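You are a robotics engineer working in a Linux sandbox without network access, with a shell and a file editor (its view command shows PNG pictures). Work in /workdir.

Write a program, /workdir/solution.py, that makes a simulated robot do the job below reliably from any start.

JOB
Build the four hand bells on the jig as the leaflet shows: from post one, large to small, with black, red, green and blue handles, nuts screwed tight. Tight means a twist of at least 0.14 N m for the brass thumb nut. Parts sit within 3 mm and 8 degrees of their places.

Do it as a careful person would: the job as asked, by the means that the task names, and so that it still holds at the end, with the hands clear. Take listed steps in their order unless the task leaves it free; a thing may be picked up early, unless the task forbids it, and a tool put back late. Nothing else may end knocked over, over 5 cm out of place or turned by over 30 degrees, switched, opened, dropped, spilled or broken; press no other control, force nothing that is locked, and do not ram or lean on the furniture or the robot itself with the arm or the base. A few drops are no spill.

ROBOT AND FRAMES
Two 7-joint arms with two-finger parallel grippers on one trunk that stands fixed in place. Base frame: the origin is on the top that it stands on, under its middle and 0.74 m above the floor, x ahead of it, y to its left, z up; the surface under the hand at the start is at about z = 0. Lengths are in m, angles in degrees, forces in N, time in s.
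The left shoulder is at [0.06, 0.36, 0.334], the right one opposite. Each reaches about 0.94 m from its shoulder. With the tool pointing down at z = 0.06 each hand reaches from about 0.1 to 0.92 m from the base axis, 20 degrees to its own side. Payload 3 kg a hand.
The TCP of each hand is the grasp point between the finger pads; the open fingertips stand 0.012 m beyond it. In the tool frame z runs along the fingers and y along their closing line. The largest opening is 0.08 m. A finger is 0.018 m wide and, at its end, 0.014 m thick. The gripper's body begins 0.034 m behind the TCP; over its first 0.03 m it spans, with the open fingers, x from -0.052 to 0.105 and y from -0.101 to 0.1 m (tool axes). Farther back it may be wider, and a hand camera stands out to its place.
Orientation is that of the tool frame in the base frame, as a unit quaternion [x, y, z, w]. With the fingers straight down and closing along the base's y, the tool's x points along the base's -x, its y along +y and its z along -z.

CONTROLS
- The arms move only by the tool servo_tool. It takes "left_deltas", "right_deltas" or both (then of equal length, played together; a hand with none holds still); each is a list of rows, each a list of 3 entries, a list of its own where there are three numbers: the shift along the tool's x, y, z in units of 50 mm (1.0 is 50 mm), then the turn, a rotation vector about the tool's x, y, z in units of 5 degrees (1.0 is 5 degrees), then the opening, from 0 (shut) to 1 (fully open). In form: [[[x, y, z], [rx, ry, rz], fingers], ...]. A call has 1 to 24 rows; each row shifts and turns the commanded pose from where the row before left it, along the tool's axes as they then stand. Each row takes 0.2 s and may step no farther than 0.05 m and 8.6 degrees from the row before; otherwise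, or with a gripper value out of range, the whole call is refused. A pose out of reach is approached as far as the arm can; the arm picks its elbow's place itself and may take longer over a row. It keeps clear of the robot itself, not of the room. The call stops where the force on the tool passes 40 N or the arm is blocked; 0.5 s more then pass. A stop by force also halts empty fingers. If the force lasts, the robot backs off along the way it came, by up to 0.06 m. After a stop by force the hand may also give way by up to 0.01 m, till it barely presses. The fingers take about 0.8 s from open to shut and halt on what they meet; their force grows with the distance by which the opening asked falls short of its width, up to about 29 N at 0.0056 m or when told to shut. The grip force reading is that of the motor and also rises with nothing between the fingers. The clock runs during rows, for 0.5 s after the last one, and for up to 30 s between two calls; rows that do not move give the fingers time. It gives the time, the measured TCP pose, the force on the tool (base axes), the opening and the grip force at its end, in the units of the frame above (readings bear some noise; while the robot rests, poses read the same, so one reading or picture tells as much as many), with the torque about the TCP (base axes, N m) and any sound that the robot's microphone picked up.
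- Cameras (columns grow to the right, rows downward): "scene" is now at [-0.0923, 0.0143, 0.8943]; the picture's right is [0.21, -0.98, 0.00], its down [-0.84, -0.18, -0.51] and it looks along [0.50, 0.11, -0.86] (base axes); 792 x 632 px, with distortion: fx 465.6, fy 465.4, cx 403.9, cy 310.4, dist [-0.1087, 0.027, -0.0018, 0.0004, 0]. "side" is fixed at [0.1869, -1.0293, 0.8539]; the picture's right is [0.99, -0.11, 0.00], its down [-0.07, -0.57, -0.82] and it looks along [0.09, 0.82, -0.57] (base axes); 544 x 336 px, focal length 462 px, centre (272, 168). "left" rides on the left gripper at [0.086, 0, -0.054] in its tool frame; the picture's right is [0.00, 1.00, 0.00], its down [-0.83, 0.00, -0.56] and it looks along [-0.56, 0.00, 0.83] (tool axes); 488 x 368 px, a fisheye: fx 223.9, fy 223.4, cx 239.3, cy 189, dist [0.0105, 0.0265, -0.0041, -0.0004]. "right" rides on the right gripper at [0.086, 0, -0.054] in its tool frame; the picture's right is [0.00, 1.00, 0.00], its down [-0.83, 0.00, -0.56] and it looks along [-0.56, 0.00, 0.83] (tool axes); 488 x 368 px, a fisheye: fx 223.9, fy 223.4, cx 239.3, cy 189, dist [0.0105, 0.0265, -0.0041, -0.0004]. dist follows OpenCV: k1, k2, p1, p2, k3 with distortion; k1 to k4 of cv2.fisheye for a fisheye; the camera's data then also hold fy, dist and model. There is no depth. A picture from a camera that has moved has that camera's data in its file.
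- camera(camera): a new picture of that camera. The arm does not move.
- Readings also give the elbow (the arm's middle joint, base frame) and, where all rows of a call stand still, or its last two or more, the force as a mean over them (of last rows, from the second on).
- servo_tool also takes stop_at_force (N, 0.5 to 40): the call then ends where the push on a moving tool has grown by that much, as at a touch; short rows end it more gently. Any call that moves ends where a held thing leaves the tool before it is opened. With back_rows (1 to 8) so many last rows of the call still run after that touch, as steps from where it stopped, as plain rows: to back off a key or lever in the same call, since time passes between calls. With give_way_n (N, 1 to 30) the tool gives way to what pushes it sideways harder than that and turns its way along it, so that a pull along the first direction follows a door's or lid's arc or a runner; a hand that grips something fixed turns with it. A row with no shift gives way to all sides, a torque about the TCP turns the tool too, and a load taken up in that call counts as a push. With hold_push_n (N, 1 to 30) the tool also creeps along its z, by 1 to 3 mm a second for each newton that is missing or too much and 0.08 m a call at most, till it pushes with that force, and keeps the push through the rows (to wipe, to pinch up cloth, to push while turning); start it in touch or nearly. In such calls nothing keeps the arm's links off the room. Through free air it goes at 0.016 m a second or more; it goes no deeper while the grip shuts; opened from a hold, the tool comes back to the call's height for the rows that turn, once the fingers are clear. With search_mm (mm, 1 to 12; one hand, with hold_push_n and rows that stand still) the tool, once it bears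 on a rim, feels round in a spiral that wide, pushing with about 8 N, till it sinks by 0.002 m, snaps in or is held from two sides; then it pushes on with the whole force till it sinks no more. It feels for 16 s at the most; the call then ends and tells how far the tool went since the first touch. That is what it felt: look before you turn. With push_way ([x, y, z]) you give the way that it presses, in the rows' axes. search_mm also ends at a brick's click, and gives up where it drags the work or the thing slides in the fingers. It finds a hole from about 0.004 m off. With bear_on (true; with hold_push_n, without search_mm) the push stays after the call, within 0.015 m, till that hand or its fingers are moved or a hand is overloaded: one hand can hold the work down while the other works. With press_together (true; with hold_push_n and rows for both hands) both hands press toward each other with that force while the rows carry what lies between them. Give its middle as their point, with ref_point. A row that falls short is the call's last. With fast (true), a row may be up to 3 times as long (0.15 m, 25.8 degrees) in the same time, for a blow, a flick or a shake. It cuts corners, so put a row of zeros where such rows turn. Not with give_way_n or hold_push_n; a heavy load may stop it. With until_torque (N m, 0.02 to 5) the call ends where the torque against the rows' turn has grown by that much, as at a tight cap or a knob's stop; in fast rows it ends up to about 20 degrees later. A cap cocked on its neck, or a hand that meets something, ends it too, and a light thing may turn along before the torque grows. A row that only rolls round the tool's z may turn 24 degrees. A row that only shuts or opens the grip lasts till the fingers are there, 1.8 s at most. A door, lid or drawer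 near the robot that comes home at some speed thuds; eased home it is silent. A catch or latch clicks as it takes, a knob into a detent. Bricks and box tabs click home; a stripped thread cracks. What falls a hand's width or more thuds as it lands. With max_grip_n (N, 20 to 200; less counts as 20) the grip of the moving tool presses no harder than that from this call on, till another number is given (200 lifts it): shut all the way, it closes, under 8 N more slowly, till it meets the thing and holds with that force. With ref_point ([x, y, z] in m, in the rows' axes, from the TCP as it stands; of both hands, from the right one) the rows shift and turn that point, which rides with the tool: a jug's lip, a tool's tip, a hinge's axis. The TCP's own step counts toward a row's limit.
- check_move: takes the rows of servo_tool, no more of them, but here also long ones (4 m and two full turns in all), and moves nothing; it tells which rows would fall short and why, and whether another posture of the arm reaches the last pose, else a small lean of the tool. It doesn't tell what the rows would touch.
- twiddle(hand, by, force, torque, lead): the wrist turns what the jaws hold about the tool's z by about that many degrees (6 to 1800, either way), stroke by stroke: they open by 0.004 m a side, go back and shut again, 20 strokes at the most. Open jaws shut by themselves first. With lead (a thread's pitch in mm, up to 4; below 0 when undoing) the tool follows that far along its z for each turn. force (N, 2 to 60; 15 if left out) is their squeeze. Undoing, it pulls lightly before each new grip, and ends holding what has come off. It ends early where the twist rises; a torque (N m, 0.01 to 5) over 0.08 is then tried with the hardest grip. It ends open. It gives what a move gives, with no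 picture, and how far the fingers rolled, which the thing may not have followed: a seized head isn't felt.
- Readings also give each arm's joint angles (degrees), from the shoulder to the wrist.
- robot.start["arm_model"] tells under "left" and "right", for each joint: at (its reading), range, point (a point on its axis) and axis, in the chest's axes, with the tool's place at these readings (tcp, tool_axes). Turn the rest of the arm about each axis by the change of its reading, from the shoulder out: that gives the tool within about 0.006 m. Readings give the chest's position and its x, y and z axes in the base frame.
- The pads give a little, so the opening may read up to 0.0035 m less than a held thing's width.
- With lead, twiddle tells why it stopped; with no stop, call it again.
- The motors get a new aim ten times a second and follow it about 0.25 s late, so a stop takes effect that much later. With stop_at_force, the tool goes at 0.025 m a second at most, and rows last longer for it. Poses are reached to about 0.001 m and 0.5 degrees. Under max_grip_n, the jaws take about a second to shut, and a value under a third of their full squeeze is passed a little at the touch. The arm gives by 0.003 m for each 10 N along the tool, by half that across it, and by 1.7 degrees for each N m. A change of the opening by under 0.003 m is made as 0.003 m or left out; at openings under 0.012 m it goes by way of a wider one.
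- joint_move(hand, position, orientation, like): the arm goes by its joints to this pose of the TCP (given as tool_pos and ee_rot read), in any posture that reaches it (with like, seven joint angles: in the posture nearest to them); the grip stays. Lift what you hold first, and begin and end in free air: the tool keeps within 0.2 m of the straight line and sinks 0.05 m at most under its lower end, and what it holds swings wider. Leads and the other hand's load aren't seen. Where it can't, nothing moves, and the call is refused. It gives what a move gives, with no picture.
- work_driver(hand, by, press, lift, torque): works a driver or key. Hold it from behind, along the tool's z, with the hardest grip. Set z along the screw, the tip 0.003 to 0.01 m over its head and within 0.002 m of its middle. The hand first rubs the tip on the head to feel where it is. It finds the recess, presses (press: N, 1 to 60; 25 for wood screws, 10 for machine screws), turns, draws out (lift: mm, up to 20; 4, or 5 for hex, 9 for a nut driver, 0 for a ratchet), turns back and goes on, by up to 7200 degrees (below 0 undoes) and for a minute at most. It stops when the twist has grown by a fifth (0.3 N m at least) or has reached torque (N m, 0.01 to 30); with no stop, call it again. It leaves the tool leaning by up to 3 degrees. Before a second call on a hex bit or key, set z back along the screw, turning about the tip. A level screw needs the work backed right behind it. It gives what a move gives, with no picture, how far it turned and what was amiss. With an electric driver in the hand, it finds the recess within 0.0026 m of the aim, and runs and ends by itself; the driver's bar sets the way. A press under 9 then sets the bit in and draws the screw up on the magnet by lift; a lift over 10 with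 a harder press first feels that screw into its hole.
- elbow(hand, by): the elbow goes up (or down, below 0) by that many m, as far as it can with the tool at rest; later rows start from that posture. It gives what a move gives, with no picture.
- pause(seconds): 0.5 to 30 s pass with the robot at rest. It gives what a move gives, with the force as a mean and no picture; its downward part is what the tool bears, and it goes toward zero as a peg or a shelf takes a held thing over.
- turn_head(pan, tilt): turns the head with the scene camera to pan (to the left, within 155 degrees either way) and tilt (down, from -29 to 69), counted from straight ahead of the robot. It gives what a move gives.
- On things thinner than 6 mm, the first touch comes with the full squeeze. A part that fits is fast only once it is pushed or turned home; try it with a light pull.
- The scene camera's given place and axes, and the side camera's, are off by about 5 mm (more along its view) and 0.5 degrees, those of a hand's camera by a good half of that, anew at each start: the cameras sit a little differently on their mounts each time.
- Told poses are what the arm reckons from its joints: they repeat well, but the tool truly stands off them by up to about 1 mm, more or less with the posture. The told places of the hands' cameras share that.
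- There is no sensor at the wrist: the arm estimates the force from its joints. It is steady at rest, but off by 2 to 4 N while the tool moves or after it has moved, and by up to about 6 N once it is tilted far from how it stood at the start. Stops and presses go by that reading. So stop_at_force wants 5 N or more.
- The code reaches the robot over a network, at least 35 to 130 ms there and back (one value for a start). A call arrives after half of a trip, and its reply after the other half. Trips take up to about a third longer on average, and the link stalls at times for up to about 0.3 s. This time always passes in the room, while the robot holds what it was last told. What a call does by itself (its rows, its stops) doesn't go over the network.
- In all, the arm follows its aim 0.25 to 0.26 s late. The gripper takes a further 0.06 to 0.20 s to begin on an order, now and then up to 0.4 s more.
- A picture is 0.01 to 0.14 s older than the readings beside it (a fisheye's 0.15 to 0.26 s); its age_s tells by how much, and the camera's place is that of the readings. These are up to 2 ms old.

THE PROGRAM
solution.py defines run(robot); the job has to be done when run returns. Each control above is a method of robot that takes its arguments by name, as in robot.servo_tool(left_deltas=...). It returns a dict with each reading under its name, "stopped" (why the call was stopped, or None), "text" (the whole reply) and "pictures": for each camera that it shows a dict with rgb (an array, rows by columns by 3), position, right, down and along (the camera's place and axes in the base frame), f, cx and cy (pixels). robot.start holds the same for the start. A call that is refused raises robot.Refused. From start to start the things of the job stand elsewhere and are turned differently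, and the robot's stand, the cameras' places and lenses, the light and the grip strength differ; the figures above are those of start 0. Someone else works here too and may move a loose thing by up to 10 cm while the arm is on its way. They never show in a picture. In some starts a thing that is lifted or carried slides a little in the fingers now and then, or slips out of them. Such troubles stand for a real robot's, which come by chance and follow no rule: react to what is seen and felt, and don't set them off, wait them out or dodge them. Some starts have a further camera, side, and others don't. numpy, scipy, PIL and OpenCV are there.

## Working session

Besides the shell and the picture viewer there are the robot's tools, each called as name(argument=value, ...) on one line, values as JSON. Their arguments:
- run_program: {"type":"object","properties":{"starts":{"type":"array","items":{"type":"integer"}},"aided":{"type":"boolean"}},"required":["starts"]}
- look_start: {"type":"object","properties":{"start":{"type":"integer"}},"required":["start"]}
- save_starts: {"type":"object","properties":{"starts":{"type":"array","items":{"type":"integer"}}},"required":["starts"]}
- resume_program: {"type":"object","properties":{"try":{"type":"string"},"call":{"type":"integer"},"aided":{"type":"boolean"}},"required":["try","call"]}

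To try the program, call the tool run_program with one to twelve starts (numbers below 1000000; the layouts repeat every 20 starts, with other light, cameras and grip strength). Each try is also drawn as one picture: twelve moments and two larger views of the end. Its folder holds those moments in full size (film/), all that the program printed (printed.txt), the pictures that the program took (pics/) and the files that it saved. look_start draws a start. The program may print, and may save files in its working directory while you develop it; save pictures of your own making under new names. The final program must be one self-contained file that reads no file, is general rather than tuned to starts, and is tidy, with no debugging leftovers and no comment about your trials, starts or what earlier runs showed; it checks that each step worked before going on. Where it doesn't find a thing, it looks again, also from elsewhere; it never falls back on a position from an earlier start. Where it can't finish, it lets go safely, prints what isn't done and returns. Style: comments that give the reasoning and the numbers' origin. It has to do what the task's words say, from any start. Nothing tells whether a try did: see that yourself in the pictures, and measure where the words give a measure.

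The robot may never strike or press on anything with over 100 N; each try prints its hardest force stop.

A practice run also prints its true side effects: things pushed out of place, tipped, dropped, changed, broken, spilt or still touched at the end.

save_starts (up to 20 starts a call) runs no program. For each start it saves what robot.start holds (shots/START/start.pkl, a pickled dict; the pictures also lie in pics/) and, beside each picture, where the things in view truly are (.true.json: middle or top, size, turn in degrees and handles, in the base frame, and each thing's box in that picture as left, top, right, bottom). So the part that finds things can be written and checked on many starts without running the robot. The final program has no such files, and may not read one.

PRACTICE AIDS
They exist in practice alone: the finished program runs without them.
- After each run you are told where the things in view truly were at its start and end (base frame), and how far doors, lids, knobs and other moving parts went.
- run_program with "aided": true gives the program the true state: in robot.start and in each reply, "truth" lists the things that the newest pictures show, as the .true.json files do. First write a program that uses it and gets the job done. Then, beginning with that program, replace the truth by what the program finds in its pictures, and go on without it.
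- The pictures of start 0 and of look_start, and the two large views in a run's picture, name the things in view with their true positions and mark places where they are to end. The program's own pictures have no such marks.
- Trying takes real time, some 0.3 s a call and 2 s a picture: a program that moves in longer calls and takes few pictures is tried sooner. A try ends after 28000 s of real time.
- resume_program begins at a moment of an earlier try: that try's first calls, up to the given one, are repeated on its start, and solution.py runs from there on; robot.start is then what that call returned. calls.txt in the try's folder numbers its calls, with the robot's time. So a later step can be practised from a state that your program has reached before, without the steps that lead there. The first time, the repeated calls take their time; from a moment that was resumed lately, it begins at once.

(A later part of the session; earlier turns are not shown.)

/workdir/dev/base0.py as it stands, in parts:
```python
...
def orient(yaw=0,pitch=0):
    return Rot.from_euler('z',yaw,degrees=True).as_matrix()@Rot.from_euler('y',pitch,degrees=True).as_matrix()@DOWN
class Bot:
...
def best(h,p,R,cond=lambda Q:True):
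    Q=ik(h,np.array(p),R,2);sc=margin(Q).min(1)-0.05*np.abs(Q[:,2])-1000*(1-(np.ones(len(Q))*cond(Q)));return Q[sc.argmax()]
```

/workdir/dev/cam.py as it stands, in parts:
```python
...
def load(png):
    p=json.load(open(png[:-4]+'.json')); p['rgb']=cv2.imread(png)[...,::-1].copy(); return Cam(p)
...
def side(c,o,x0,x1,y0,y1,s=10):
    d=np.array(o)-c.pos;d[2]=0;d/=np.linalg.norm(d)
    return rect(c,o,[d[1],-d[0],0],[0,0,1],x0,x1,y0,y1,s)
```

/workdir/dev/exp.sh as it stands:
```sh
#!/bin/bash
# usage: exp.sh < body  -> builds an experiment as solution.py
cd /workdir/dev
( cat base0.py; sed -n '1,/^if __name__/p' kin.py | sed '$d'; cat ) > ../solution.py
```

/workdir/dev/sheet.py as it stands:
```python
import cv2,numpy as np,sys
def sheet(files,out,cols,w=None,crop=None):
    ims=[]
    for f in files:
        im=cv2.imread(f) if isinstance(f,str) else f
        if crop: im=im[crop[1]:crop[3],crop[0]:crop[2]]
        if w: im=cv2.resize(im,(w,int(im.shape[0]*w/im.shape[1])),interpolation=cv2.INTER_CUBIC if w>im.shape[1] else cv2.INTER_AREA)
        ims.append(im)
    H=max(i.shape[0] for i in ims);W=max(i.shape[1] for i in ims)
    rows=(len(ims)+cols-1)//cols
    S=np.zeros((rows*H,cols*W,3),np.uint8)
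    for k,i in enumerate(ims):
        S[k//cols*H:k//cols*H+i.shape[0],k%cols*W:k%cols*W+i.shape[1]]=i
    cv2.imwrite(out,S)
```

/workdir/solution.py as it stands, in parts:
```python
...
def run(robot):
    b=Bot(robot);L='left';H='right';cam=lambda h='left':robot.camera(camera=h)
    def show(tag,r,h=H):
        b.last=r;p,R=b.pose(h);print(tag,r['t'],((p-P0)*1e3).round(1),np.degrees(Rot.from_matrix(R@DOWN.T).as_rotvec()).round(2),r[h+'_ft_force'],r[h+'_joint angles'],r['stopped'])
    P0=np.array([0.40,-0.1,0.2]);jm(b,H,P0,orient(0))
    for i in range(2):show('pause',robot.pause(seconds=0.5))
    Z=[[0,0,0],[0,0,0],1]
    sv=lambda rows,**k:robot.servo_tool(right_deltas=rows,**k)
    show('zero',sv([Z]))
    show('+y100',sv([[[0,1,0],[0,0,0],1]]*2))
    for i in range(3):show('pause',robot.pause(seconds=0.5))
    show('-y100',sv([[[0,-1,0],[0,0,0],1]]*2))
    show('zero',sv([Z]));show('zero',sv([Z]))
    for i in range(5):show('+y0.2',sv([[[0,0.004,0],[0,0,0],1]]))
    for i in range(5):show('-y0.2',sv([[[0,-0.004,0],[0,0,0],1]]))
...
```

View /workdir/dev/a.png

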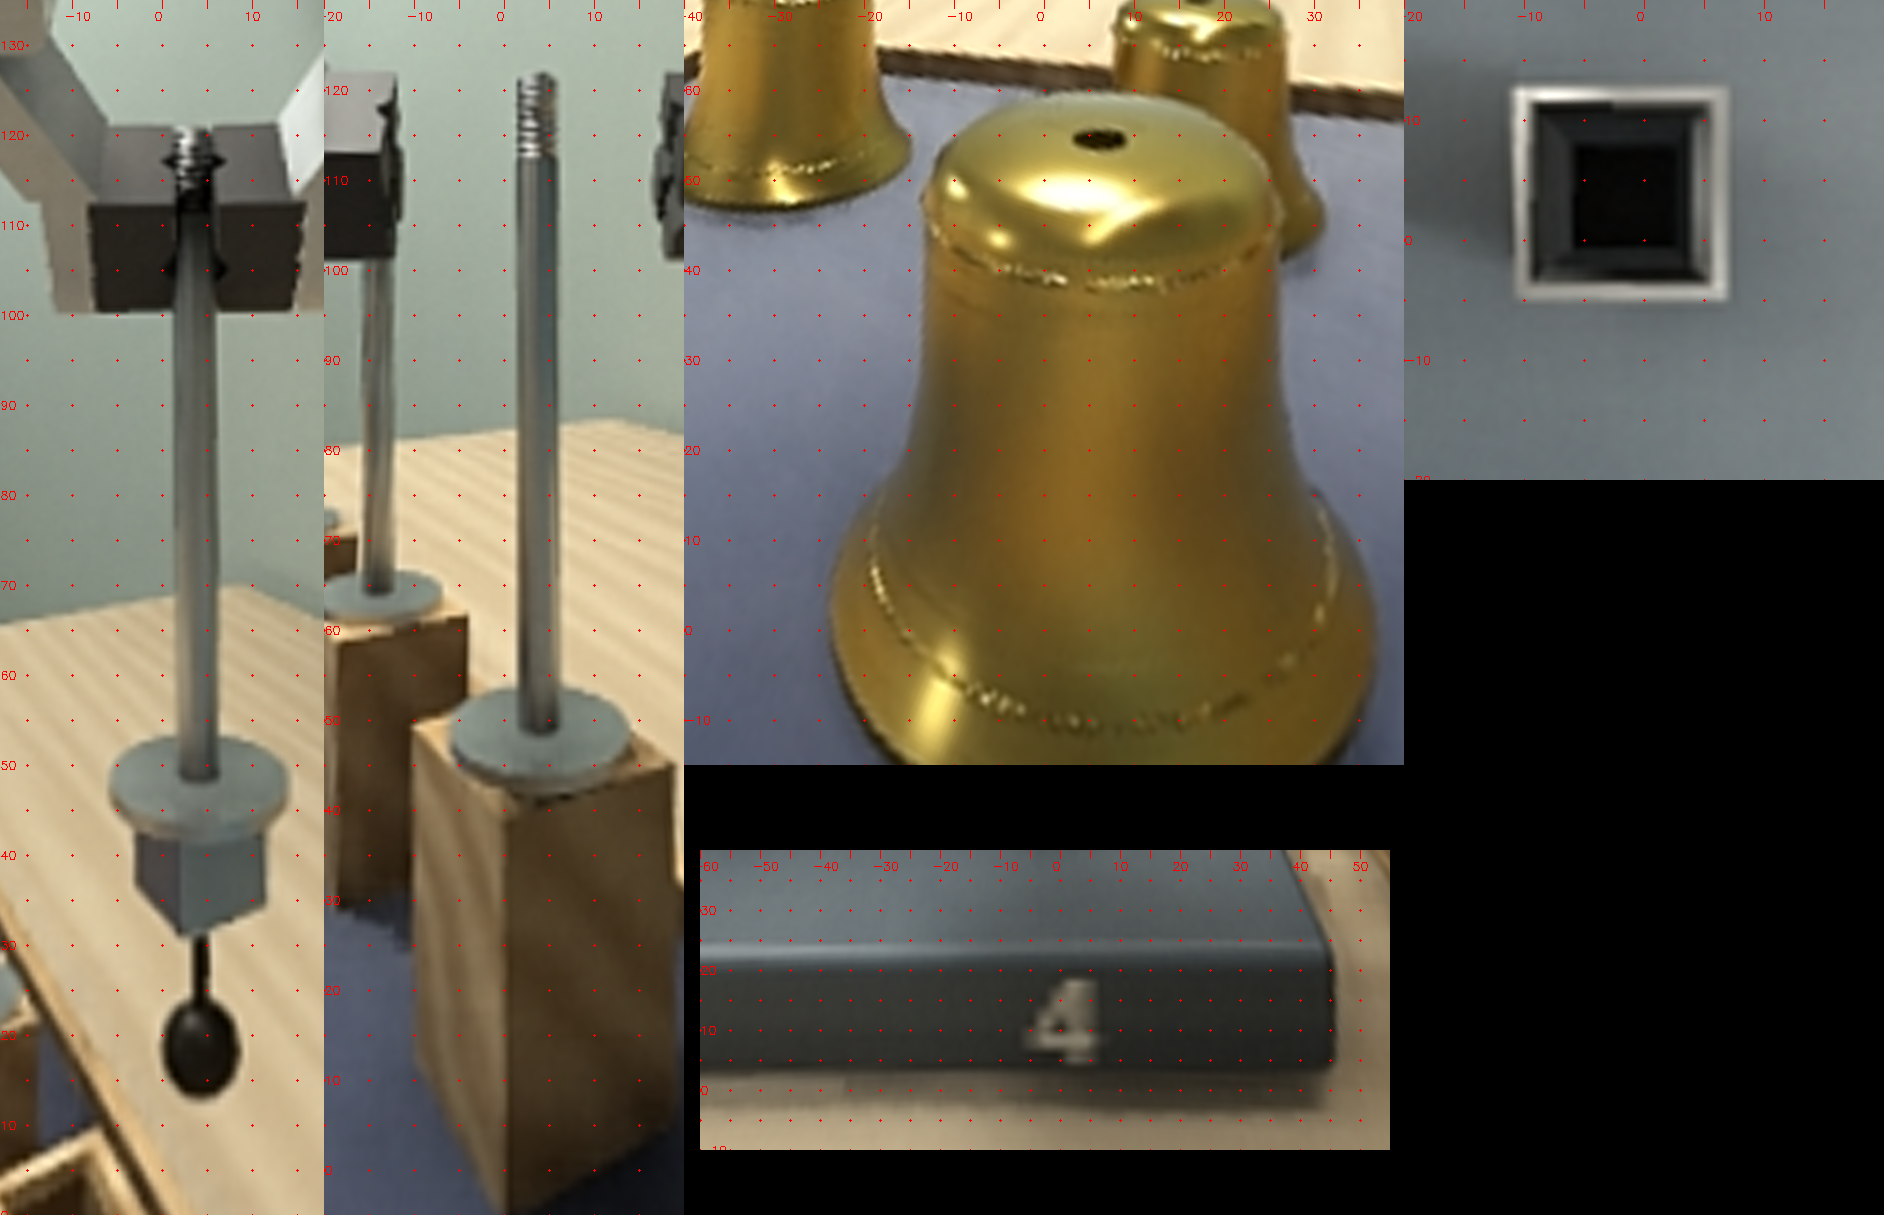

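```bash
cd /workdir/dev; cat > base1.py <<'E'
class Arm:
    def __init__(s,robot,h):
        s.r=robot;s.h=h;s.last=robot.start;s.g=min(1,robot.start[h+'_finger_gap']/0.08);s.sync()
        if robot.start[h+'_grasp_force']>10: s.g=0
    def meas(s): return np.array(s.last[s.h+'_tool_pos'],float),Rot.from_quat(s.last[s.h+'_ee_rot']).as_matrix()
    def sync(s): s.p,s.R=s.meas()
    def log(s,tag,p1=None):
        q,Q=s.meas();r=s.last;h=s.h
        extra=[l for l in r['text'].split('\n') if not any(l.startswith(k) for k in('t:','left_','right_','chest','head','left joints','right joints'))]
        print(f"{r['t']:6.1f} {h[0]} {tag:10s}",(q*1e3).round(1),'' if p1 is None else ((q-p1)*1e3).round(1),'F',r[h+'_ft_force'],'T',r[h+'_torque'],'gap',r[h+'_finger_gap'],r[h+'_grasp_force'],'q',np.round(r[h+'_joint angles']).astype(int),r['stopped'] or '',extra or '')
    def go(s,p1=None,R1=None,g=None,step=0.045,still=1,tag='go',**kw):
        p1=s.p if p1 is None else np.array(p1,float);R1=s.R if R1 is None else R1
        if g is not None:s.g=g
        rows=Bot.rows(None,s.p,s.R,p1,R1,s.g,step)+[[[0,0,0],[0,0,0],s.g]]*still
        for i in range(0,len(rows),24):
            s.last=s.r.servo_tool(**{s.h+'_deltas':rows[i:i+24]},**kw)
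            if s.last['stopped']:break
        s.p,s.R=p1,R1
        s.log(tag,p1)
        if s.last['stopped'] or np.linalg.norm(s.meas()[0]-p1)>0.002 or 'hold_push_n' in kw: s.sync()
        return s.last
    def by(s,d,**kw): return s.go(s.p+np.array(d)/1000,**kw)
    def fix(s,p1):
        p1=np.array(p1,float)
        for i in range(3):
            e=p1-s.meas()[0]
            if np.hypot(*e[:2])<0.00025:break
            up=s.R.T@np.array([0,0,0.004])/0.05;c=s.R.T@(e*[0.8,0.8,0])/0.05
            Z=[0,0,0]
            s.last=s.r.servo_tool(**{s.h+'_deltas':[[(up+c).tolist(),Z,s.g],[Z,Z,s.g],[(-up/2).tolist(),Z,s.g],[(-up/2).tolist(),Z,s.g],[Z,Z,s.g]]});s.log('fix',p1)
        s.p=p1
    def jm(s,p,R,cond=lambda Q:(abs(Q[:,4])<40)):
        q=best(s.h,p,R,cond)
        s.last=s.r.joint_move(hand=s.h,position=[float(x) for x in p],orientation=Rot.from_matrix(R).as_quat().tolist(),like=[float(x) for x in q])
        s.p,s.R=np.array(p,float),R;s.log('jm',s.p)
    def cam(s): return s.r.camera(camera=s.h)
def truth(robot,name,c=None):
    r=c or robot.start
    for t in r['truth']:
        if name in t['name']: print('   truth',t['name'],t['centre'],t['yaw'],t['tilt'],t['foot_top_z'])
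E
sed -i 's/( cat base0.py;/( cat base0.py base1.py;/' exp.sh
./exp.sh <<'E'
def run(robot):
    L=Arm(robot,'left');H=Arm(robot,'right')
    H.jm([0.33,-0.25,0.25],orient(0))
    L.jm([0.43,0.42,0.25],orient(0))
    L.go([0.43,0.42,0.14],g=0.3);L.go([0.43,0.42,0.105]);L.fix([0.43,0.42,0.105])
    L.go(g=0,still=0);L.go([0.43,0.42,0.2]);L.go([0.40,0.15,0.2]);L.go([0.295,0.07,0.16]);L.cam()
    # right camera watches from the side
    H.go([0.295,-0.08,0.2],orient(90,-10));H.go([0.295,-0.10,0.13],orient(90,-30));H.cam()
    for dx,dy in((3,0),(2,0),(1.2,0),(0,0)):
        p=np.array([0.295+dx/1e3,0.07+dy/1e3,0.147])
        L.go(p);L.fix(p)
        L.by([0,0,-22],stop_at_force=6,step=0.004,still=0,tag=f'ins {dx}');c=H.cam()
        if dx: L.go([*L.p[:2],0.15])
    L.go(g=0.3,still=0);L.by([0,0,60]);truth(robot,'rod',H.cam())
    # wobble test: push the tip sideways with one finger
    L.go([0.295,0.07+0.0,0.142],g=0.2)
    L.go([0.295,0.07+0.012,0.142],stop_at_force=6,step=0.002,tag='wobble');truth(robot,'rod',H.cam())
    L.go([0.295,0.07,0.142]);L.by([0,0,60]);truth(robot,'rod',H.cam())
    L.go([0.40,0.2,0.2],g=1);L.go([0.37,0.447,0.2])
    L.go([0.35,0.447,0.1],orient(90));L.cam()
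E
```

```text
(no output)
```

run_program(starts=[0], aided=true)

```text
start 0: the program ran to its end; ended at 61 s after 52 calls; force stops 0; side effects: none; picture: runs/005_start0/film.png
truly, at the start (base frame, m): hand bell jig middle [0.295, 0.19, 0.035], turned -90.0 degrees; clapper rod middle [0.43, 0.57, 0.078], turned -90.0 degrees; bell cup middle [0.35, 0.447, 0.031], turned 90.0 degrees; copper ferrule middle [0.301, -0.051, 0.011], turned -50.0 degrees; black bell handle middle [0.232, -0.25, 0.026], turned 118.0 degrees; clapper rod middle [0.43, 0.52, 0.078], turned -90.0 degrees; bell cup middle [0.28, 0.526, 0.029], turned 17.0 degrees; copper ferrule middle [0.355, -0.078, 0.011], turned -146.0 degrees; red bell handle middle [0.41, -0.063, 0.032], turned -92.0 degrees; clapper rod middle [0.43, 0.47, 0.078], turned -90.0 degrees; bell cup middle [0.35, 0.543, 0.027], turned 90.0 degrees; copper ferrule middle [0.305, -0.131, 0.011], turned -7.0 degrees; green bell handle middle [0.369, -0.211, 0.032], turned 7.0 degrees; clapper rod middle [0.43, 0.42, 0.078], turned -90.0 degrees; bell cup middle [0.235, 0.421, 0.025], turned 58.0 degrees; copper ferrule middle [0.204, -0.189, 0.005], turned -171.0 degrees
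truly, at the end (base frame, m): hand bell jig middle [0.295, 0.19, 0.035], turned -90.0 degrees; clapper rod middle [0.43, 0.57, 0.078], turned -90.0 degrees; bell cup middle [0.35, 0.447, 0.031], turned 90.0 degrees; copper ferrule middle [0.301, -0.051, 0.011], turned -50.0 degrees; black bell handle middle [0.232, -0.25, 0.026], turned 118.0 degrees; clapper rod middle [0.43, 0.52, 0.078], turned -90.0 degrees; bell cup middle [0.28, 0.526, 0.029], turned 17.0 degrees; copper ferrule middle [0.355, -0.078, 0.011], turned -146.0 degrees; red bell handle middle [0.41, -0.063, 0.032], turned -92.0 degrees; clapper rod middle [0.43, 0.47, 0.078], turned -90.0 degrees; bell cup middle [0.35, 0.543, 0.027], turned 90.0 degrees; copper ferrule middle [0.305, -0.131, 0.011], turned -7.0 degrees; green bell handle middle [0.369, -0.211, 0.032], turned 7.0 degrees; clapper rod middle [0.387, 0.065, 0.007], turned 109.0 degrees; bell cup middle [0.235, 0.421, 0.025], turned 58.0 degrees; copper ferrule middle [0.204, -0.189, 0.005], turned -171.0 degrees
2.4, 3.0] T [-0.09, 0.0, 0.01] gap 0.0042 29.5 q [ 16  -9  37 161  12  26  43] stopped in row 4 (left hand): the force on the tool changed by as much as was asked; the commanded pose now lies on the row's line, as far along as the tool got ["stopped in row 4 (left hand): the force on the tool changed by as much as was asked; the commanded pose now lies on the row's line, as far along as the tool got"]
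  48.0 l go         [294.9  70.2 141.7] [-1.3  0.8 -0.1] F [0.3, 1.0, 0.6] T [0.12, -0.01, 0.03] gap 0.0241 0.1 q [ 16  -9  37 161  12  26  43]  
  49.2 l go         [295.   69.8 202.3] [-1.2  0.4  0.5] F [0.5, 1.4, 0.7] T [0.02, 0.21, -0.27] gap 0.0241 0.1 q [ 20 -20  34 159  18  40  38]  
   truth clapper rod [0.43, 0.57, 0.078] -90.0 0 [0.033, 0.123]
   truth clapper rod [0.43, 0.52, 0.078] -90.0 0 [0.033, 0.123]
   truth clapper rod [0.43, 0.47, 0.078] -90.0 0 [0.033, 0.123]
   truth clapper rod [0.387, 0.065, 0.007] 109.0 97 [-0.009, 0.023]
  50.4 l go         [293.3  70.3 141.6] [-1.7  0.3 -0.4] F [0.9, 1.9, 0.5] T [-0.16, 0.22, 0.02] gap 0.0161 0.0 q [ 16  -9  38 161  12  27  42]  
  52.4 l wobble     [294.1  82.7 141.6] [-0.9  0.7 -0.4] F [2.8, 0.6, 0.9] T [-0.04, 0.24, -0.04] gap 0.0161 0.1 q [ 17 -10  36 163  14  26  40]  
   truth clapper rod [0.43, 0.57, 0.078] -90.0 0 [0.033, 0.123]
   truth clapper rod [0.43, 0.52, 0.078] -90.0 0 [0.033, 0.123]
   truth clapper rod [0.43, 0.47, 0.078] -90.0 0 [0.033, 0.123]
   truth clapper rod [0.387, 0.065, 0.007] 109.0 97 [-0.009, 0.023]
  53.4 l go         [293.3  70.9 141.5] [-1.7  0.9 -0.5] F [-1.0, 0.9, 1.5] T [-0.09, 0.12, -0.09] gap 0.0161 0.1 q [ 16  -9  37 161  12  27  42]  
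  54.5 l go         [293.8  70.2 202.2] [-1.2  0.2  0.2] F [0.9, 1.0, 1.2] T [0.01, 0.18, -0.26] gap 0.0161 0.1 q [ 20 -21  34 159  18  40  38]  
   truth clapper rod [0.43, 0.57, 0.078] -90.0 0 [0.033, 0.123]
   truth clapper rod [0.43, 0.52, 0.078] -90.0 0 [0.033, 0.123]
   truth clapper rod [0.43, 0.47, 0.078] -90.0 0 [0.033, 0.123]
   truth clapper rod [0.387, 0.065, 0.007] 109.0 97 [-0.009, 0.023]
  56.1 l go         [398.7 200.8 199.8] [-1.3  0.8 -0.2] F [-0.9, 2.2, 1.0] T [-0.23, -0.04, -0.01] gap 0.08 0.0 q [  8 -18  19 159   9  38  18]  
  58.1 l go         [368.  447.4 200.7] [-2.   0.4  0.7] F [-1.1, 2.2, 0.1] T [-0.12, -0.17, -0.05] gap 0.08 0.0 q [-12 -28  -5 169  -4  39 -14]  
  61.0 l go         [350.1 447.7 101. ] [0.1 0.7 1. ] F [-0.5, 0.3, -0.4] T [0.11, 0.0, -0.01] gap 0.08 0.1 q [-28  -8  13 173   6  16  69]
```

```bash
cd /workdir; cut -c1-330 runs/005_start0/printed.txt | grep -v '0.43, 0.[45][27]' | head -30
```

```text
   1.9 r jm         [ 329.5 -250.2  249.5] [-0.5 -0.2 -0.5] F [0.4, 1.0, -0.1] T [-0.09, 0.16, 0.05] gap 0.08 0.0 q [-17 -54  43 167  38  64  -7]  
   3.7 l jm         [429.5 419.9 249.7] [-0.5 -0.1 -0.3] F [0.4, 2.4, 1.2] T [-0.04, 0.26, -0.08] gap 0.08 0.1 q [-10 -24   1 156   1  47 -10]  
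   5.0 l go         [429.9 419.6 140.2] [-0.1 -0.4  0.2] F [0.4, 0.6, 1.6] T [0.06, 0.04, -0.11] gap 0.0241 0.0 q [-10  -7   1 161   0  26  -9]  
   6.0 l go         [429.5 420.2 104.9] [-0.5  0.2 -0.1] F [-0.3, 1.5, 1.8] T [0.01, 0.07, -0.02] gap 0.0241 0.1 q [-10   0   1 161   0  19  -9]  
   7.5 l fix        [430.4 420.3 104.8] [ 0.4  0.3 -0.2] F [0.4, 3.2, 1.7] T [-0.11, 0.08, 0.03] gap 0.0241 0.1 q [-10   1   1 161   0  19  -9]  
   9.1 l fix        [430.  419.6 104.8] [ 0.  -0.4 -0.2] F [1.2, 1.0, -0.1] T [0.07, 0.24, 0.03] gap 0.0241 0.0 q [-10   1   1 161   0  19  -9]  
  10.6 l fix        [430.  419.6 105.3] [ 0.  -0.4  0.3] F [-1.1, 1.9, 2.1] T [-0.01, 0.0, 0.01] gap 0.0241 0.1 q [-10   0   1 161   0  19  -9]  
  11.6 l go         [430.  419.5 105.3] [ 0.  -0.5  0.3] F [-1.0, 2.0, 2.1] T [-0.04, 0.01, 0.02] gap 0.0047 29.6 q [-10   0   1 161   0  19  -9]  
  12.9 l go         [429.7 419.5 200.9] [-0.3 -0.5  0.9] F [-0.5, 1.8, 0.5] T [-0.13, -0.15, -0.11] gap 0.0047 29.3 q [-10 -17   1 159   0  38  -9]  
  15.1 l go         [399.6 149.5 199.7] [-0.4 -0.5 -0.3] F [0.4, 0.3, 1.0] T [0.04, 0.18, -0.1] gap 0.0047 29.2 q [  8 -14  25 155   9  38  25]  
  16.6 l go         [294.5  69.4 159.7] [-0.5 -0.6 -0.3] F [-1.4, 2.0, 0.4] T [-0.09, -0.12, 0.02] gap 0.0047 29.0 q [ 18 -13  36 160  15  31  40]  
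  19.6 r go         [295.1 -80.  200. ] [0.1 0.  0. ] F [0.6, -1.1, -0.8] T [0.13, -0.02, -0.08] gap 0.08 0.1 q [ 10 -28  45 163  44  37 -74]  
  21.1 r go         [ 294.9 -100.   130. ] [-0.1  0.   0. ] F [-0.2, 0.2, -0.2] T [-0.08, -0.03, -0.09] gap 0.08 0.1 q [  21   -9   30  165   95   22 -128]  
  22.1 l go         [298.2  69.4 147.6] [ 0.2 -0.6  0.6] F [2.7, 0.8, 2.3] T [-0.06, 0.03, -0.02] gap 0.0042 28.5 q [ 16 -10  37 160  12  28  42]  
  23.6 l fix        [298.   69.8 147.7] [ 0.  -0.2  0.7] F [3.1, 2.2, 1.9] T [-0.03, 0.19, 0.0] gap 0.0042 29.3 q [ 16 -10  37 160  12  28  42]  
  24.9 l ins 3      [298.3  69.8 141.9] [ 0.3 -0.2 16.9] F [1.2, 0.6, 1.2] T [0.15, 0.13, 0.04] gap 0.0042 28.8 q [ 16  -8  38 161  11  26  43] stopped in row 4 (left hand): the force on the tool changed by as much as was asked; the commanded pose now lies on the row's line, as far along as the tool got ["stopped in row 4 (left 
  25.9 l go         [297.2  70.  150.1] [-1.1  0.2  0.1] F [0.2, 1.3, 1.3] T [0.09, 0.16, -0.21] gap 0.0047 29.2 q [ 17 -10  37 160  13  28  41]  
  26.8 l go         [296.4  70.5 146.7] [-0.6  0.5 -0.3] F [0.3, 2.5, 1.6] T [-0.01, 0.11, 0.0] gap 0.0047 28.9 q [ 16 -10  37 161  13  28  41]  
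  28.4 l fix        [297.2  69.6 146.7] [ 0.2 -0.4 -0.3] F [-0.4, 2.6, 2.2] T [-0.06, 0.07, -0.02] gap 0.0047 28.9 q [ 16 -10  37 160  13  28  42]  
  29.9 l fix        [297.2  70.2 147.1] [0.2 0.2 0.1] F [0.3, 1.7, 1.0] T [-0.01, 0.05, 0.04] gap 0.0047 29.3 q [ 16 -10  37 161  13  28  42]  
  31.5 l fix        [297.2  70.1 146.7] [ 0.2  0.1 -0.3] F [-0.4, 0.9, -0.3] T [0.09, 0.01, 0.06] gap 0.0047 29.0 q [ 16 -10  37 161  13  28  42]  
  32.8 l ins 2      [297.6  69.6 141.6] [ 0.6 -0.4 16.6] F [2.1, 1.6, 1.8] T [0.12, -0.01, -0.09] gap 0.0042 28.6 q [ 16  -8  38 161  11  26  43] stopped in row 4 (left hand): the force on the tool changed by as much as was asked; the commanded pose now lies on the row's line, as far along as the tool got ["stopped in row 4 (lef
  33.8 l go         [296.1  69.6 149.6] [-1.5  0.  -0.4] F [-0.7, 0.7, 0.7] T [0.16, 0.06, -0.28] gap 0.0047 28.6 q [ 17 -10  37 161  13  28  42]  
  34.7 l go         [295.2  70.7 147.4] [-1.   0.7  0.4] F [0.0, 0.6, 1.7] T [0.15, 0.09, -0.17] gap 0.0047 28.4 q [ 17 -10  37 161  13  27  42]  
  36.3 l fix        [296.6  69.8 147.1] [ 0.4 -0.2  0.1] F [1.1, 2.4, 0.9] T [-0.07, 0.22, -0.1] gap 0.0047 29.0 q [ 16 -10  37 161  13  27  42]  
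  37.8 l fix        [296.4  69.9 146.9] [ 0.2 -0.1 -0.1] F [0.5, 1.3, 0.1] T [-0.02, 0.13, -0.04] gap 0.0047 29.9 q [ 16 -10  37 161  13  27  42]  
  39.1 l ins 1.2    [296.5  69.9 141.5] [ 0.3 -0.1 16.5] F [0.6, 2.0, 1.5] T [-0.05, 0.0, -0.09] gap 0.0042 29.3 q [ 16  -9  38 161  11  26  43] stopped in row 4 (left hand): the force on the tool changed by as much as was asked; the commanded pose now lies on the row's line, as far along as the tool got ["stopped in row 4 (left
  40.1 l go         [295.9  69.9 149.7] [-0.6  0.  -0.3] F [0.8, 1.2, 0.5] T [0.05, 0.21, -0.24] gap 0.0047 29.0 q [ 17 -10  37 161  13  28  41]  
  41.1 l go         [294.   70.5 147. ] [-1.   0.5  0. ] F [0.6, 1.2, 0.7] T [0.03, 0.17, -0.03] gap 0.0047 28.8 q [ 17 -10  37 161  13  28  42]  
  42.6 l fix        [295.2  69.8 147.1] [ 0.2 -0.2  0.1] F [0.4, 1.6, 1.3] T [-0.06, 0.09, 0.09] gap 0.0047 28.9 q [ 17 -10  37 161  13  28  42]  
```

```bash
cd /workdir/dev; ls ../runs/005_start0/pics | grep png | tr '\n' ' '; python3 - <<'E'
from cam import *
from sheet import *
import glob
d='../runs/005_start0/pics/'
f=sorted(glob.glob(d+'*right.png'))[1:]
ims=[side(load(x),[.295,.07,0],-20,20,50,150,7) for x in f[:6]]
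l=sorted(glob.glob(d+'*left.png'))[1]
ims.append(side(load(l),[.295,.07,0],-20,20,50,150,7))
sheet(ims,'a.png',7)
E
```

```text
000_left.png 000_right.png 000_scene.png 000_side.png 015_left.png 018_right.png 023_right.png 031_right.png 039_right.png 047_right.png 050_right.png 054_right.png 058_right.png 063_left.png 
```

View /workdir/dev/a.png

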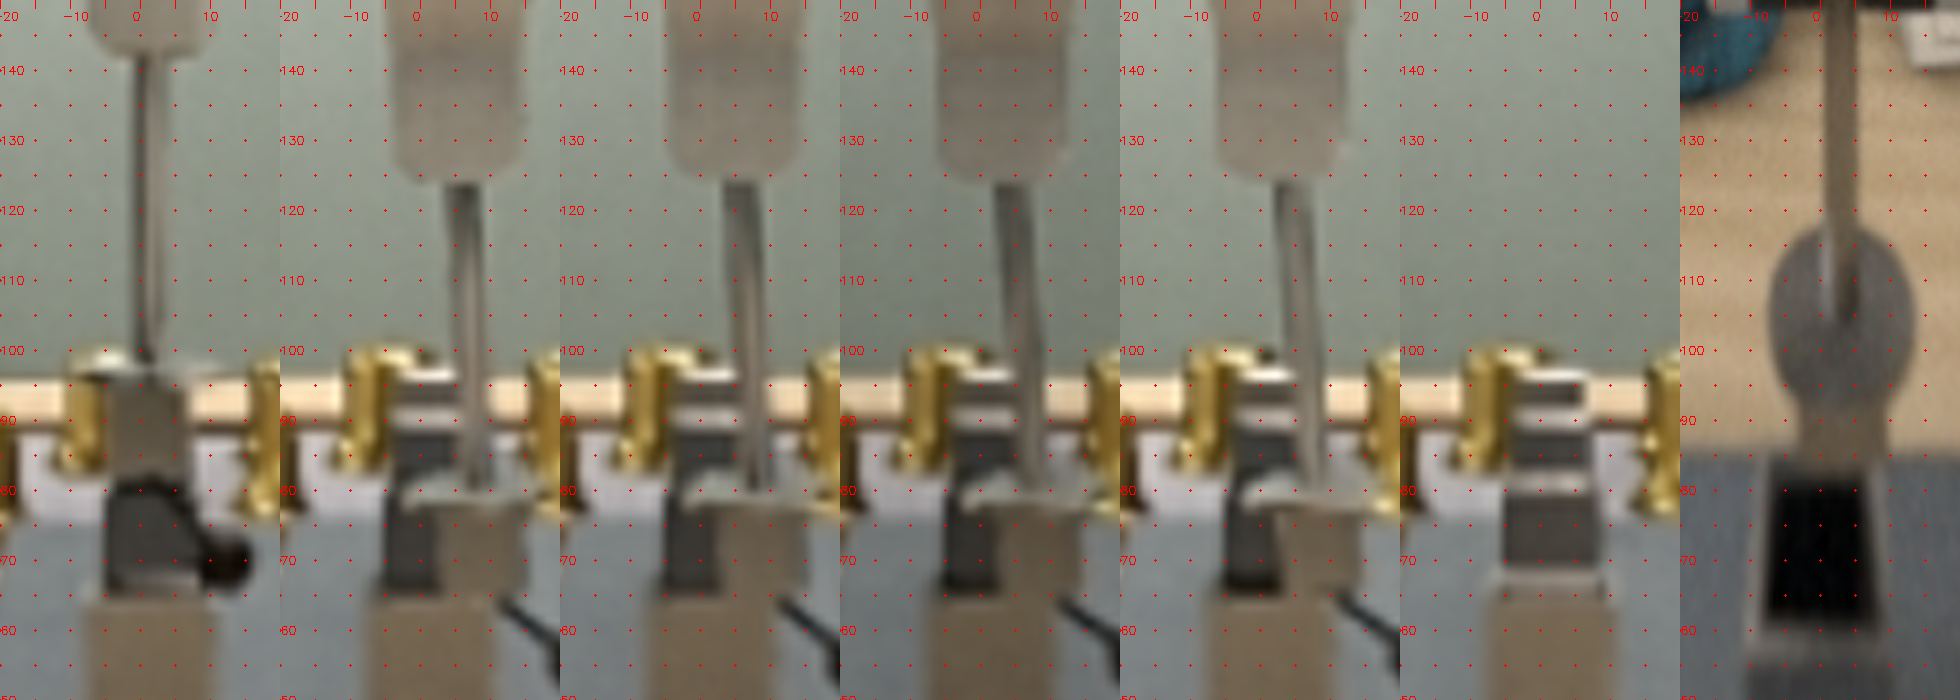

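```bash
cd /workdir/dev; python3 - <<'E'
s=open('base1.py').read()
s=s.replace("r['stopped'] or '',extra or '')","[e[:230].replace('the force on the tool changed by as much as was asked; the commanded pose now lies on the row\\'s line, as far along as the tool got','TOUCH') for e in extra] or '')")
s=s.replace("if name in t['name']:","if name in t['name'] and abs(t['centre'][1]-0.19)<0.19:")
s=s.replace("for i in range(3):\n            e=p1","for i in range(2):\n            e=p1").replace("0.00025","0.00035")
open('base1.py','w').write(s)
E
./exp.sh <<'E'
def run(robot):
    L=Arm(robot,'left');H=Arm(robot,'right')
    H.jm([0.33,-0.25,0.25],orient(0))
    H.go([0.295,-0.08,0.2],orient(90,-10));H.go([0.295,-0.10,0.13],orient(90,-30))
    L.jm([0.43,0.42,0.25],orient(0))
    L.go([0.43,0.42,0.14],g=0.3);L.go([0.43,0.42,0.105]);L.fix([0.43,0.42,0.105])
    L.go(g=0,still=0);L.go([0.43,0.42,0.2]);L.go([0.40,0.15,0.2]);L.go([0.295,0.07,0.175],still=0);H.cam();H.cam();H.cam()
    robot.pause(seconds=2);H.cam()
    L.go([0.295,0.07,0.147],step=0.005);H.cam()
    for dx,dy in((2,0),(1.2,0),(0,0)):
        p=np.array([0.295+dx/1e3,0.07+dy/1e3,0.147])
        L.go(p);L.fix(p)
        L.by([0,0,-22],stop_at_force=6,step=0.004,still=0,tag=f'ins {dx}');c=H.cam()
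        if dx: L.go([*L.p[:2],0.147])
    L.go(g=0.3,still=0);L.by([0,0,60]);truth(robot,'rod',H.cam())
    # wobble test: push the tip sideways with one finger
    L.go([0.295,0.07+0.0,0.142],g=0.2)
    L.go([0.295,0.07+0.012,0.142],stop_at_force=6,step=0.002,tag='wobble');truth(robot,'rod',H.cam())
    L.go([0.295,0.07,0.142]);L.by([0,0,60]);truth(robot,'rod',H.cam())
    L.go([0.40,0.2,0.2],g=1);L.go([0.37,0.447,0.2])
    L.go([0.35,0.447,0.1],orient(0));L.cam()
E
```

```text
(no output)
```

run_program(starts=[0], aided=true)

```text
start 0: the program ran to its end; ended at 52 s after 47 calls; force stops 0; side effects: none; picture: runs/006_start0/film.png
truly, at the start (base frame, m): hand bell jig middle [0.295, 0.19, 0.035], turned -90.0 degrees; clapper rod middle [0.43, 0.57, 0.078], turned -90.0 degrees; bell cup middle [0.35, 0.447, 0.031], turned 90.0 degrees; copper ferrule middle [0.301, -0.051, 0.011], turned -50.0 degrees; black bell handle middle [0.232, -0.25, 0.026], turned 118.0 degrees; clapper rod middle [0.43, 0.52, 0.078], turned -90.0 degrees; bell cup middle [0.28, 0.526, 0.029], turned 17.0 degrees; copper ferrule middle [0.355, -0.078, 0.011], turned -146.0 degrees; red bell handle middle [0.41, -0.063, 0.032], turned -92.0 degrees; clapper rod middle [0.43, 0.47, 0.078], turned -90.0 degrees; bell cup middle [0.35, 0.543, 0.027], turned 90.0 degrees; copper ferrule middle [0.305, -0.131, 0.011], turned -7.0 degrees; green bell handle middle [0.369, -0.211, 0.032], turned 7.0 degrees; clapper rod middle [0.43, 0.42, 0.078], turned -90.0 degrees; bell cup middle [0.235, 0.421, 0.025], turned 58.0 degrees; copper ferrule middle [0.204, -0.189, 0.005], turned -171.0 degrees
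truly, at the end (base frame, m): hand bell jig middle [0.295, 0.19, 0.035], turned -90.0 degrees; clapper rod middle [0.43, 0.57, 0.078], turned -90.0 degrees; bell cup middle [0.35, 0.447, 0.031], turned 90.0 degrees; copper ferrule middle [0.301, -0.051, 0.011], turned -50.0 degrees; black bell handle middle [0.232, -0.25, 0.026], turned 118.0 degrees; clapper rod middle [0.43, 0.52, 0.078], turned -90.0 degrees; bell cup middle [0.28, 0.526, 0.029], turned 17.0 degrees; copper ferrule middle [0.355, -0.078, 0.011], turned -146.0 degrees; red bell handle middle [0.41, -0.063, 0.032], turned -92.0 degrees; clapper rod middle [0.43, 0.47, 0.078], turned -90.0 degrees; bell cup middle [0.35, 0.543, 0.027], turned 90.0 degrees; copper ferrule middle [0.305, -0.131, 0.011], turned -7.0 degrees; green bell handle middle [0.369, -0.211, 0.032], turned 7.0 degrees; clapper rod middle [0.295, 0.073, 0.102], turned -90.0 degrees; bell cup middle [0.235, 0.421, 0.025], turned 58.0 degrees; copper ferrule middle [0.204, -0.189, 0.005], turned -171.0 degrees
0042 29.2 q [ 16 -10  38 161  12  28  42] 
  32.9 l ins 1.2    [296.3  70.1 139.3] [ 0.1  0.1 14.3] F [-0.7, 1.8, 1.7] T [0.08, 0.1, -0.14] gap 0.0047 28.9 q [ 15  -8  38 161  11  26  43] ['stopped in row 4 (left hand): TOUCH']
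  33.9 l go         [296.5  69.4 146.5] [ 0.2 -0.7 -0.5] F [-0.4, 3.0, 0.3] T [0.18, 0.11, -0.27] gap 0.0042 29.1 q [ 16 -10  38 161  12  28  42] 
  34.9 l go         [295.4  69.7 146.5] [ 0.4 -0.3 -0.5] F [0.8, 3.1, 1.2] T [0.13, 0.24, -0.25] gap 0.0042 29.0 q [ 16 -10  38 161  12  28  42] 
  36.4 l fix        [295.4  70.  146.6] [ 0.4  0.  -0.4] F [0.2, 2.9, -0.1] T [0.06, 0.16, -0.08] gap 0.0042 28.4 q [ 16 -10  38 161  13  28  42] 
  38.0 l fix        [295.5  70.1 146.8] [ 0.5  0.1 -0.2] F [0.5, 1.8, 1.9] T [0.12, 0.15, -0.03] gap 0.0042 29.0 q [ 16 -10  38 161  13  28  42] 
  39.8 l ins 0      [295.2  70.8 129.1] [0.2 0.8 4.1] F [0.0, 3.1, 1.0] T [0.05, -0.02, -0.08] gap 0.0047 28.9 q [ 14  -6  39 161   9  24  45] ['stopped in row 6 (left hand): TOUCH']
  40.9 l go         [295.4  69.9 128.9] [ 0.2 -0.9 -0.2] F [0.5, 1.9, 1.1] T [-0.12, 0.15, -0.14] gap 0.0238 0.0 q [ 14  -6  39 161   8  24  45] 
  42.0 l go         [294.8  69.5 189.1] [-0.4 -1.3  0. ] F [-0.2, 2.7, 0.6] T [-0.13, -0.02, -0.16] gap 0.0238 0.0 q [ 19 -18  35 160  17  37  39] 
   truth clapper rod [0.295, 0.073, 0.102] -90.0 0 [0.057, 0.147]
  43.2 l go         [294.6  68.6 142.3] [-0.4 -1.4  0.3] F [0.2, 1.5, 1.5] T [-0.11, 0.06, 0.06] gap 0.0158 0.1 q [ 16  -9  38 161  12  27  43] 
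  45.1 l wobble     [294.5  80.5 142.4] [-0.5 -1.5  0.4] F [1.6, 1.0, 2.3] T [0.09, 0.08, 0.04] gap 0.0158 0.0 q [ 16 -10  37 162  14  26  40] 
   truth clapper rod [0.295, 0.074, 0.103] -90.0 2 [0.057, 0.148]
  46.1 l go         [294.2  68.9 142.2] [-0.8 -1.1  0.2] F [1.5, -0.5, 0.7] T [0.22, 0.34, -0.03] gap 0.0158 0.1 q [ 16  -9  38 161  12  27  43] 
  47.3 l go         [294.8  68.7 202.8] [-0.2 -1.3  0.8] F [1.5, 2.6, 0.0] T [-0.07, 0.22, -0.05] gap 0.0158 0.1 q [ 20 -21  34 159  18  40  38] 
   truth clapper rod [0.295, 0.073, 0.102] -90.0 0 [0.057, 0.147]
  48.9 l go         [399.8 198.9 199.3] [-0.2 -1.1 -0.7] F [1.2, 1.2, -0.3] T [-0.04, 0.25, -0.13] gap 0.08 0.1 q [  7 -18  19 159  10  38  18] 
  50.9 l go         [369.6 445.7 199.8] [-0.4 -1.3 -0.2] F [0.1, 1.0, 2.1] T [0.06, 0.0, -0.03] gap 0.08 0.1 q [-12 -28  -4 168  -3  39 -13] 
  52.2 l go         [349.6 446.2  99.7] [-0.4 -0.8 -0.3] F [2.6, 1.0, 1.1] T [-0.1, 0.35, -0.02] gap 0.08 0.0 q [-12  -8  -6 173  -3  15 -14]
```

```bash
cd /workdir; cut -c1-230 runs/006_start0/printed.txt | tail -n +12 | head -22; cd dev; python3 - <<'E'
from cam import *
from sheet import *
import glob
d='../runs/006_start0/pics/'
f=sorted(glob.glob(d+'*right.png'))[1:]
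ims=[side(load(x),[.295,.07,0],-16,16,50,150,5) for x in f[:12]]
sheet(ims,'a.png',12)
E
```

```text
  19.3 l go         [294.1  69.4 174.3] [-0.9 -0.6 -0.7] F [0.4, 0.8, -0.3] T [0.15, 0.19, -0.03] gap 0.0047 29.4 q [ 18 -16  36 160  16  34  40] 
  24.1 l go         [295.3  69.5 146.9] [ 0.3 -0.5 -0.1] F [0.2, 2.1, 1.3] T [0.15, 0.16, 0.07] gap 0.0042 28.5 q [ 16 -10  38 161  12  28  42] 
  25.1 l go         [297.2  69.6 146.9] [ 0.2 -0.4 -0.1] F [0.7, 1.8, 1.0] T [0.03, 0.18, 0.03] gap 0.0042 28.9 q [ 16 -10  38 160  12  28  42] 
  26.6 l fix        [296.6  69.9 146.9] [-0.4 -0.1 -0.1] F [-0.2, 1.4, 0.9] T [0.06, 0.14, -0.03] gap 0.0042 28.9 q [ 16 -10  38 161  12  28  42] 
  28.1 l fix        [296.7  70.1 147.2] [-0.3  0.1  0.2] F [-1.4, 3.3, 0.4] T [-0.05, 0.01, -0.07] gap 0.0042 29.2 q [ 16 -10  38 161  12  28  42] 
  29.5 l ins 2      [296.3  70.2 139.9] [-0.7  0.2 14.9] F [0.5, 1.1, 1.3] T [0.14, 0.09, -0.1] gap 0.0047 28.9 q [ 15  -8  38 161  11  26  43] ['stopped in row 4 (left hand): TOUCH']
  30.6 l go         [296.4  69.8 146.6] [ 0.1 -0.4 -0.4] F [1.0, 3.0, 0.8] T [0.08, 0.09, -0.16] gap 0.0042 29.3 q [ 16 -10  38 161  12  28  42] 
  31.5 l go         [296.4  69.9 146.5] [ 0.2 -0.1 -0.5] F [1.1, 2.9, 0.9] T [0.08, 0.1, -0.17] gap 0.0042 29.2 q [ 16 -10  38 161  12  28  42] 
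  32.9 l ins 1.2    [296.3  70.1 139.3] [ 0.1  0.1 14.3] F [-0.7, 1.8, 1.7] T [0.08, 0.1, -0.14] gap 0.0047 28.9 q [ 15  -8  38 161  11  26  43] ['stopped in row 4 (left hand): TOUCH']
  33.9 l go         [296.5  69.4 146.5] [ 0.2 -0.7 -0.5] F [-0.4, 3.0, 0.3] T [0.18, 0.11, -0.27] gap 0.0042 29.1 q [ 16 -10  38 161  12  28  42] 
  34.9 l go         [295.4  69.7 146.5] [ 0.4 -0.3 -0.5] F [0.8, 3.1, 1.2] T [0.13, 0.24, -0.25] gap 0.0042 29.0 q [ 16 -10  38 161  12  28  42] 
  36.4 l fix        [295.4  70.  146.6] [ 0.4  0.  -0.4] F [0.2, 2.9, -0.1] T [0.06, 0.16, -0.08] gap 0.0042 28.4 q [ 16 -10  38 161  13  28  42] 
  38.0 l fix        [295.5  70.1 146.8] [ 0.5  0.1 -0.2] F [0.5, 1.8, 1.9] T [0.12, 0.15, -0.03] gap 0.0042 29.0 q [ 16 -10  38 161  13  28  42] 
  39.8 l ins 0      [295.2  70.8 129.1] [0.2 0.8 4.1] F [0.0, 3.1, 1.0] T [0.05, -0.02, -0.08] gap 0.0047 28.9 q [ 14  -6  39 161   9  24  45] ['stopped in row 6 (left hand): TOUCH']
  40.9 l go         [295.4  69.9 128.9] [ 0.2 -0.9 -0.2] F [0.5, 1.9, 1.1] T [-0.12, 0.15, -0.14] gap 0.0238 0.0 q [ 14  -6  39 161   8  24  45] 
  42.0 l go         [294.8  69.5 189.1] [-0.4 -1.3  0. ] F [-0.2, 2.7, 0.6] T [-0.13, -0.02, -0.16] gap 0.0238 0.0 q [ 19 -18  35 160  17  37  39] 
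   truth clapper rod [0.295, 0.073, 0.102] -90.0 0 [0.057, 0.147]
  43.2 l go         [294.6  68.6 142.3] [-0.4 -1.4  0.3] F [0.2, 1.5, 1.5] T [-0.11, 0.06, 0.06] gap 0.0158 0.1 q [ 16  -9  38 161  12  27  43] 
  45.1 l wobble     [294.5  80.5 142.4] [-0.5 -1.5  0.4] F [1.6, 1.0, 2.3] T [0.09, 0.08, 0.04] gap 0.0158 0.0 q [ 16 -10  37 162  14  26  40] 
   truth clapper rod [0.295, 0.074, 0.103] -90.0 2 [0.057, 0.148]
  46.1 l go         [294.2  68.9 142.2] [-0.8 -1.1  0.2] F [1.5, -0.5, 0.7] T [0.22, 0.34, -0.03] gap 0.0158 0.1 q [ 16  -9  38 161  12  27  43] 
  47.3 l go         [294.8  68.7 202.8] [-0.2 -1.3  0.8] F [1.5, 2.6, 0.0] T [-0.07, 0.22, -0.05] gap 0.0158 0.1 q [ 20 -21  34 159  18  40  38] 
```

View /workdir/dev/a.png

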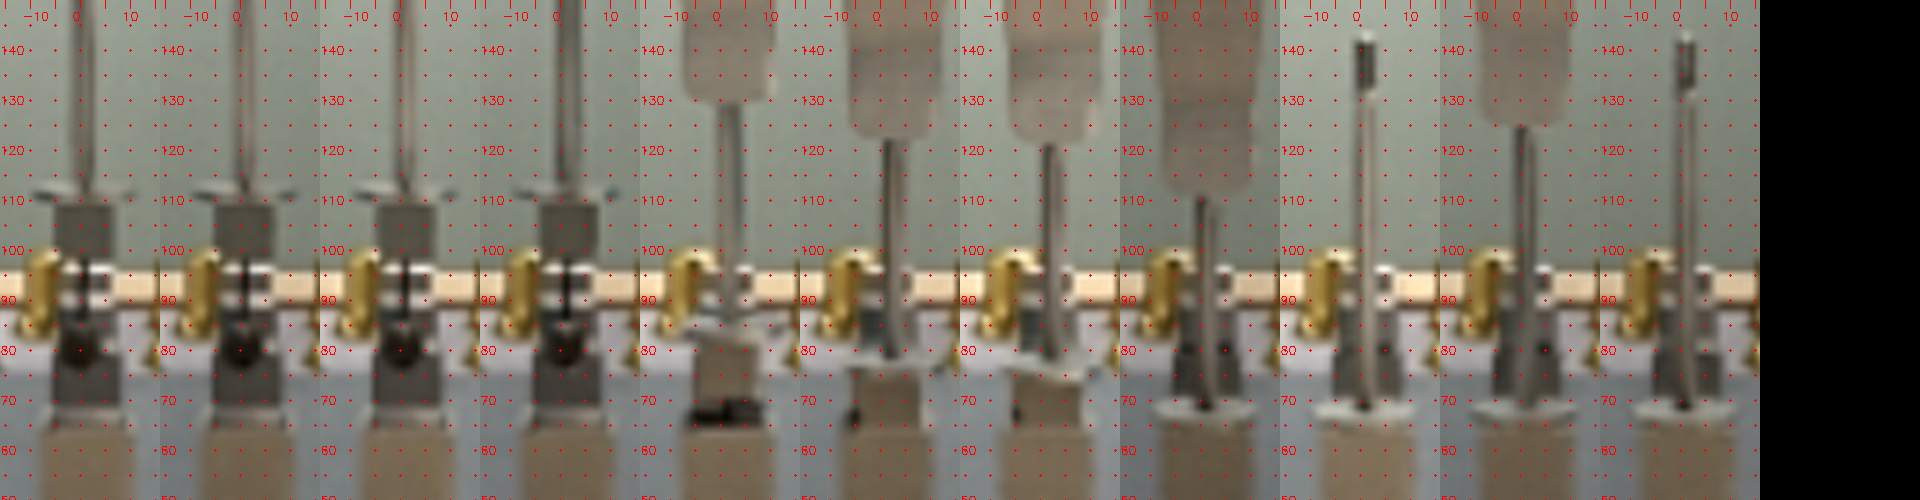

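```bash
cd /workdir/dev; ./exp.sh <<'E'
def run(robot):
    L=Arm(robot,'left');H=Arm(robot,'right')
    L.go([0.35,0.447,0.05]);L.fix([0.35,0.447,0.05]);L.go(g=0,still=0)
    L.go([0.36,0.44,0.22]);L.cam();L.go([0.40,0.15,0.22]);L.go([0.295,0.073,0.22]);L.go([0.295,0.073,0.155]);L.cam()
    for dx,dy in((0,0),(0,1),(0,2),(0,3),(0,4.5),(-3,0),(0,-3)):
        p=np.array([0.295+dx/1e3,0.073+dy/1e3,0.153])
        L.go(p);L.fix(p)
        L.by([0,0,-20],stop_at_force=5,step=0.004,still=0,tag=f'ins {dx} {dy}')
        if L.last['stopped']:
            truth(robot,'u',H.cam())
            L.last=robot.servo_tool(left_deltas=[[[0,0,0],[0,0,0],0]]*3,hold_push_n=5,search_mm=5);L.sync();L.log('search')
            truth(robot,'u',H.cam())
        L.go([*L.p[:2],0.153])
    p=np.array([0.295,0.073,0.153]);L.go(p);L.fix(p)
    L.by([0,0,-45],stop_at_force=5,step=0.004,still=0,tag='final');L.by([0,0,2]);truth(robot,'cup',H.cam())
    L.go(g=0.7,still=0);truth(robot,'cup',H.cam());L.by([0,0,80]);L.cam();truth(robot,'cup',H.cam())
E
```

```text
(no output)
```

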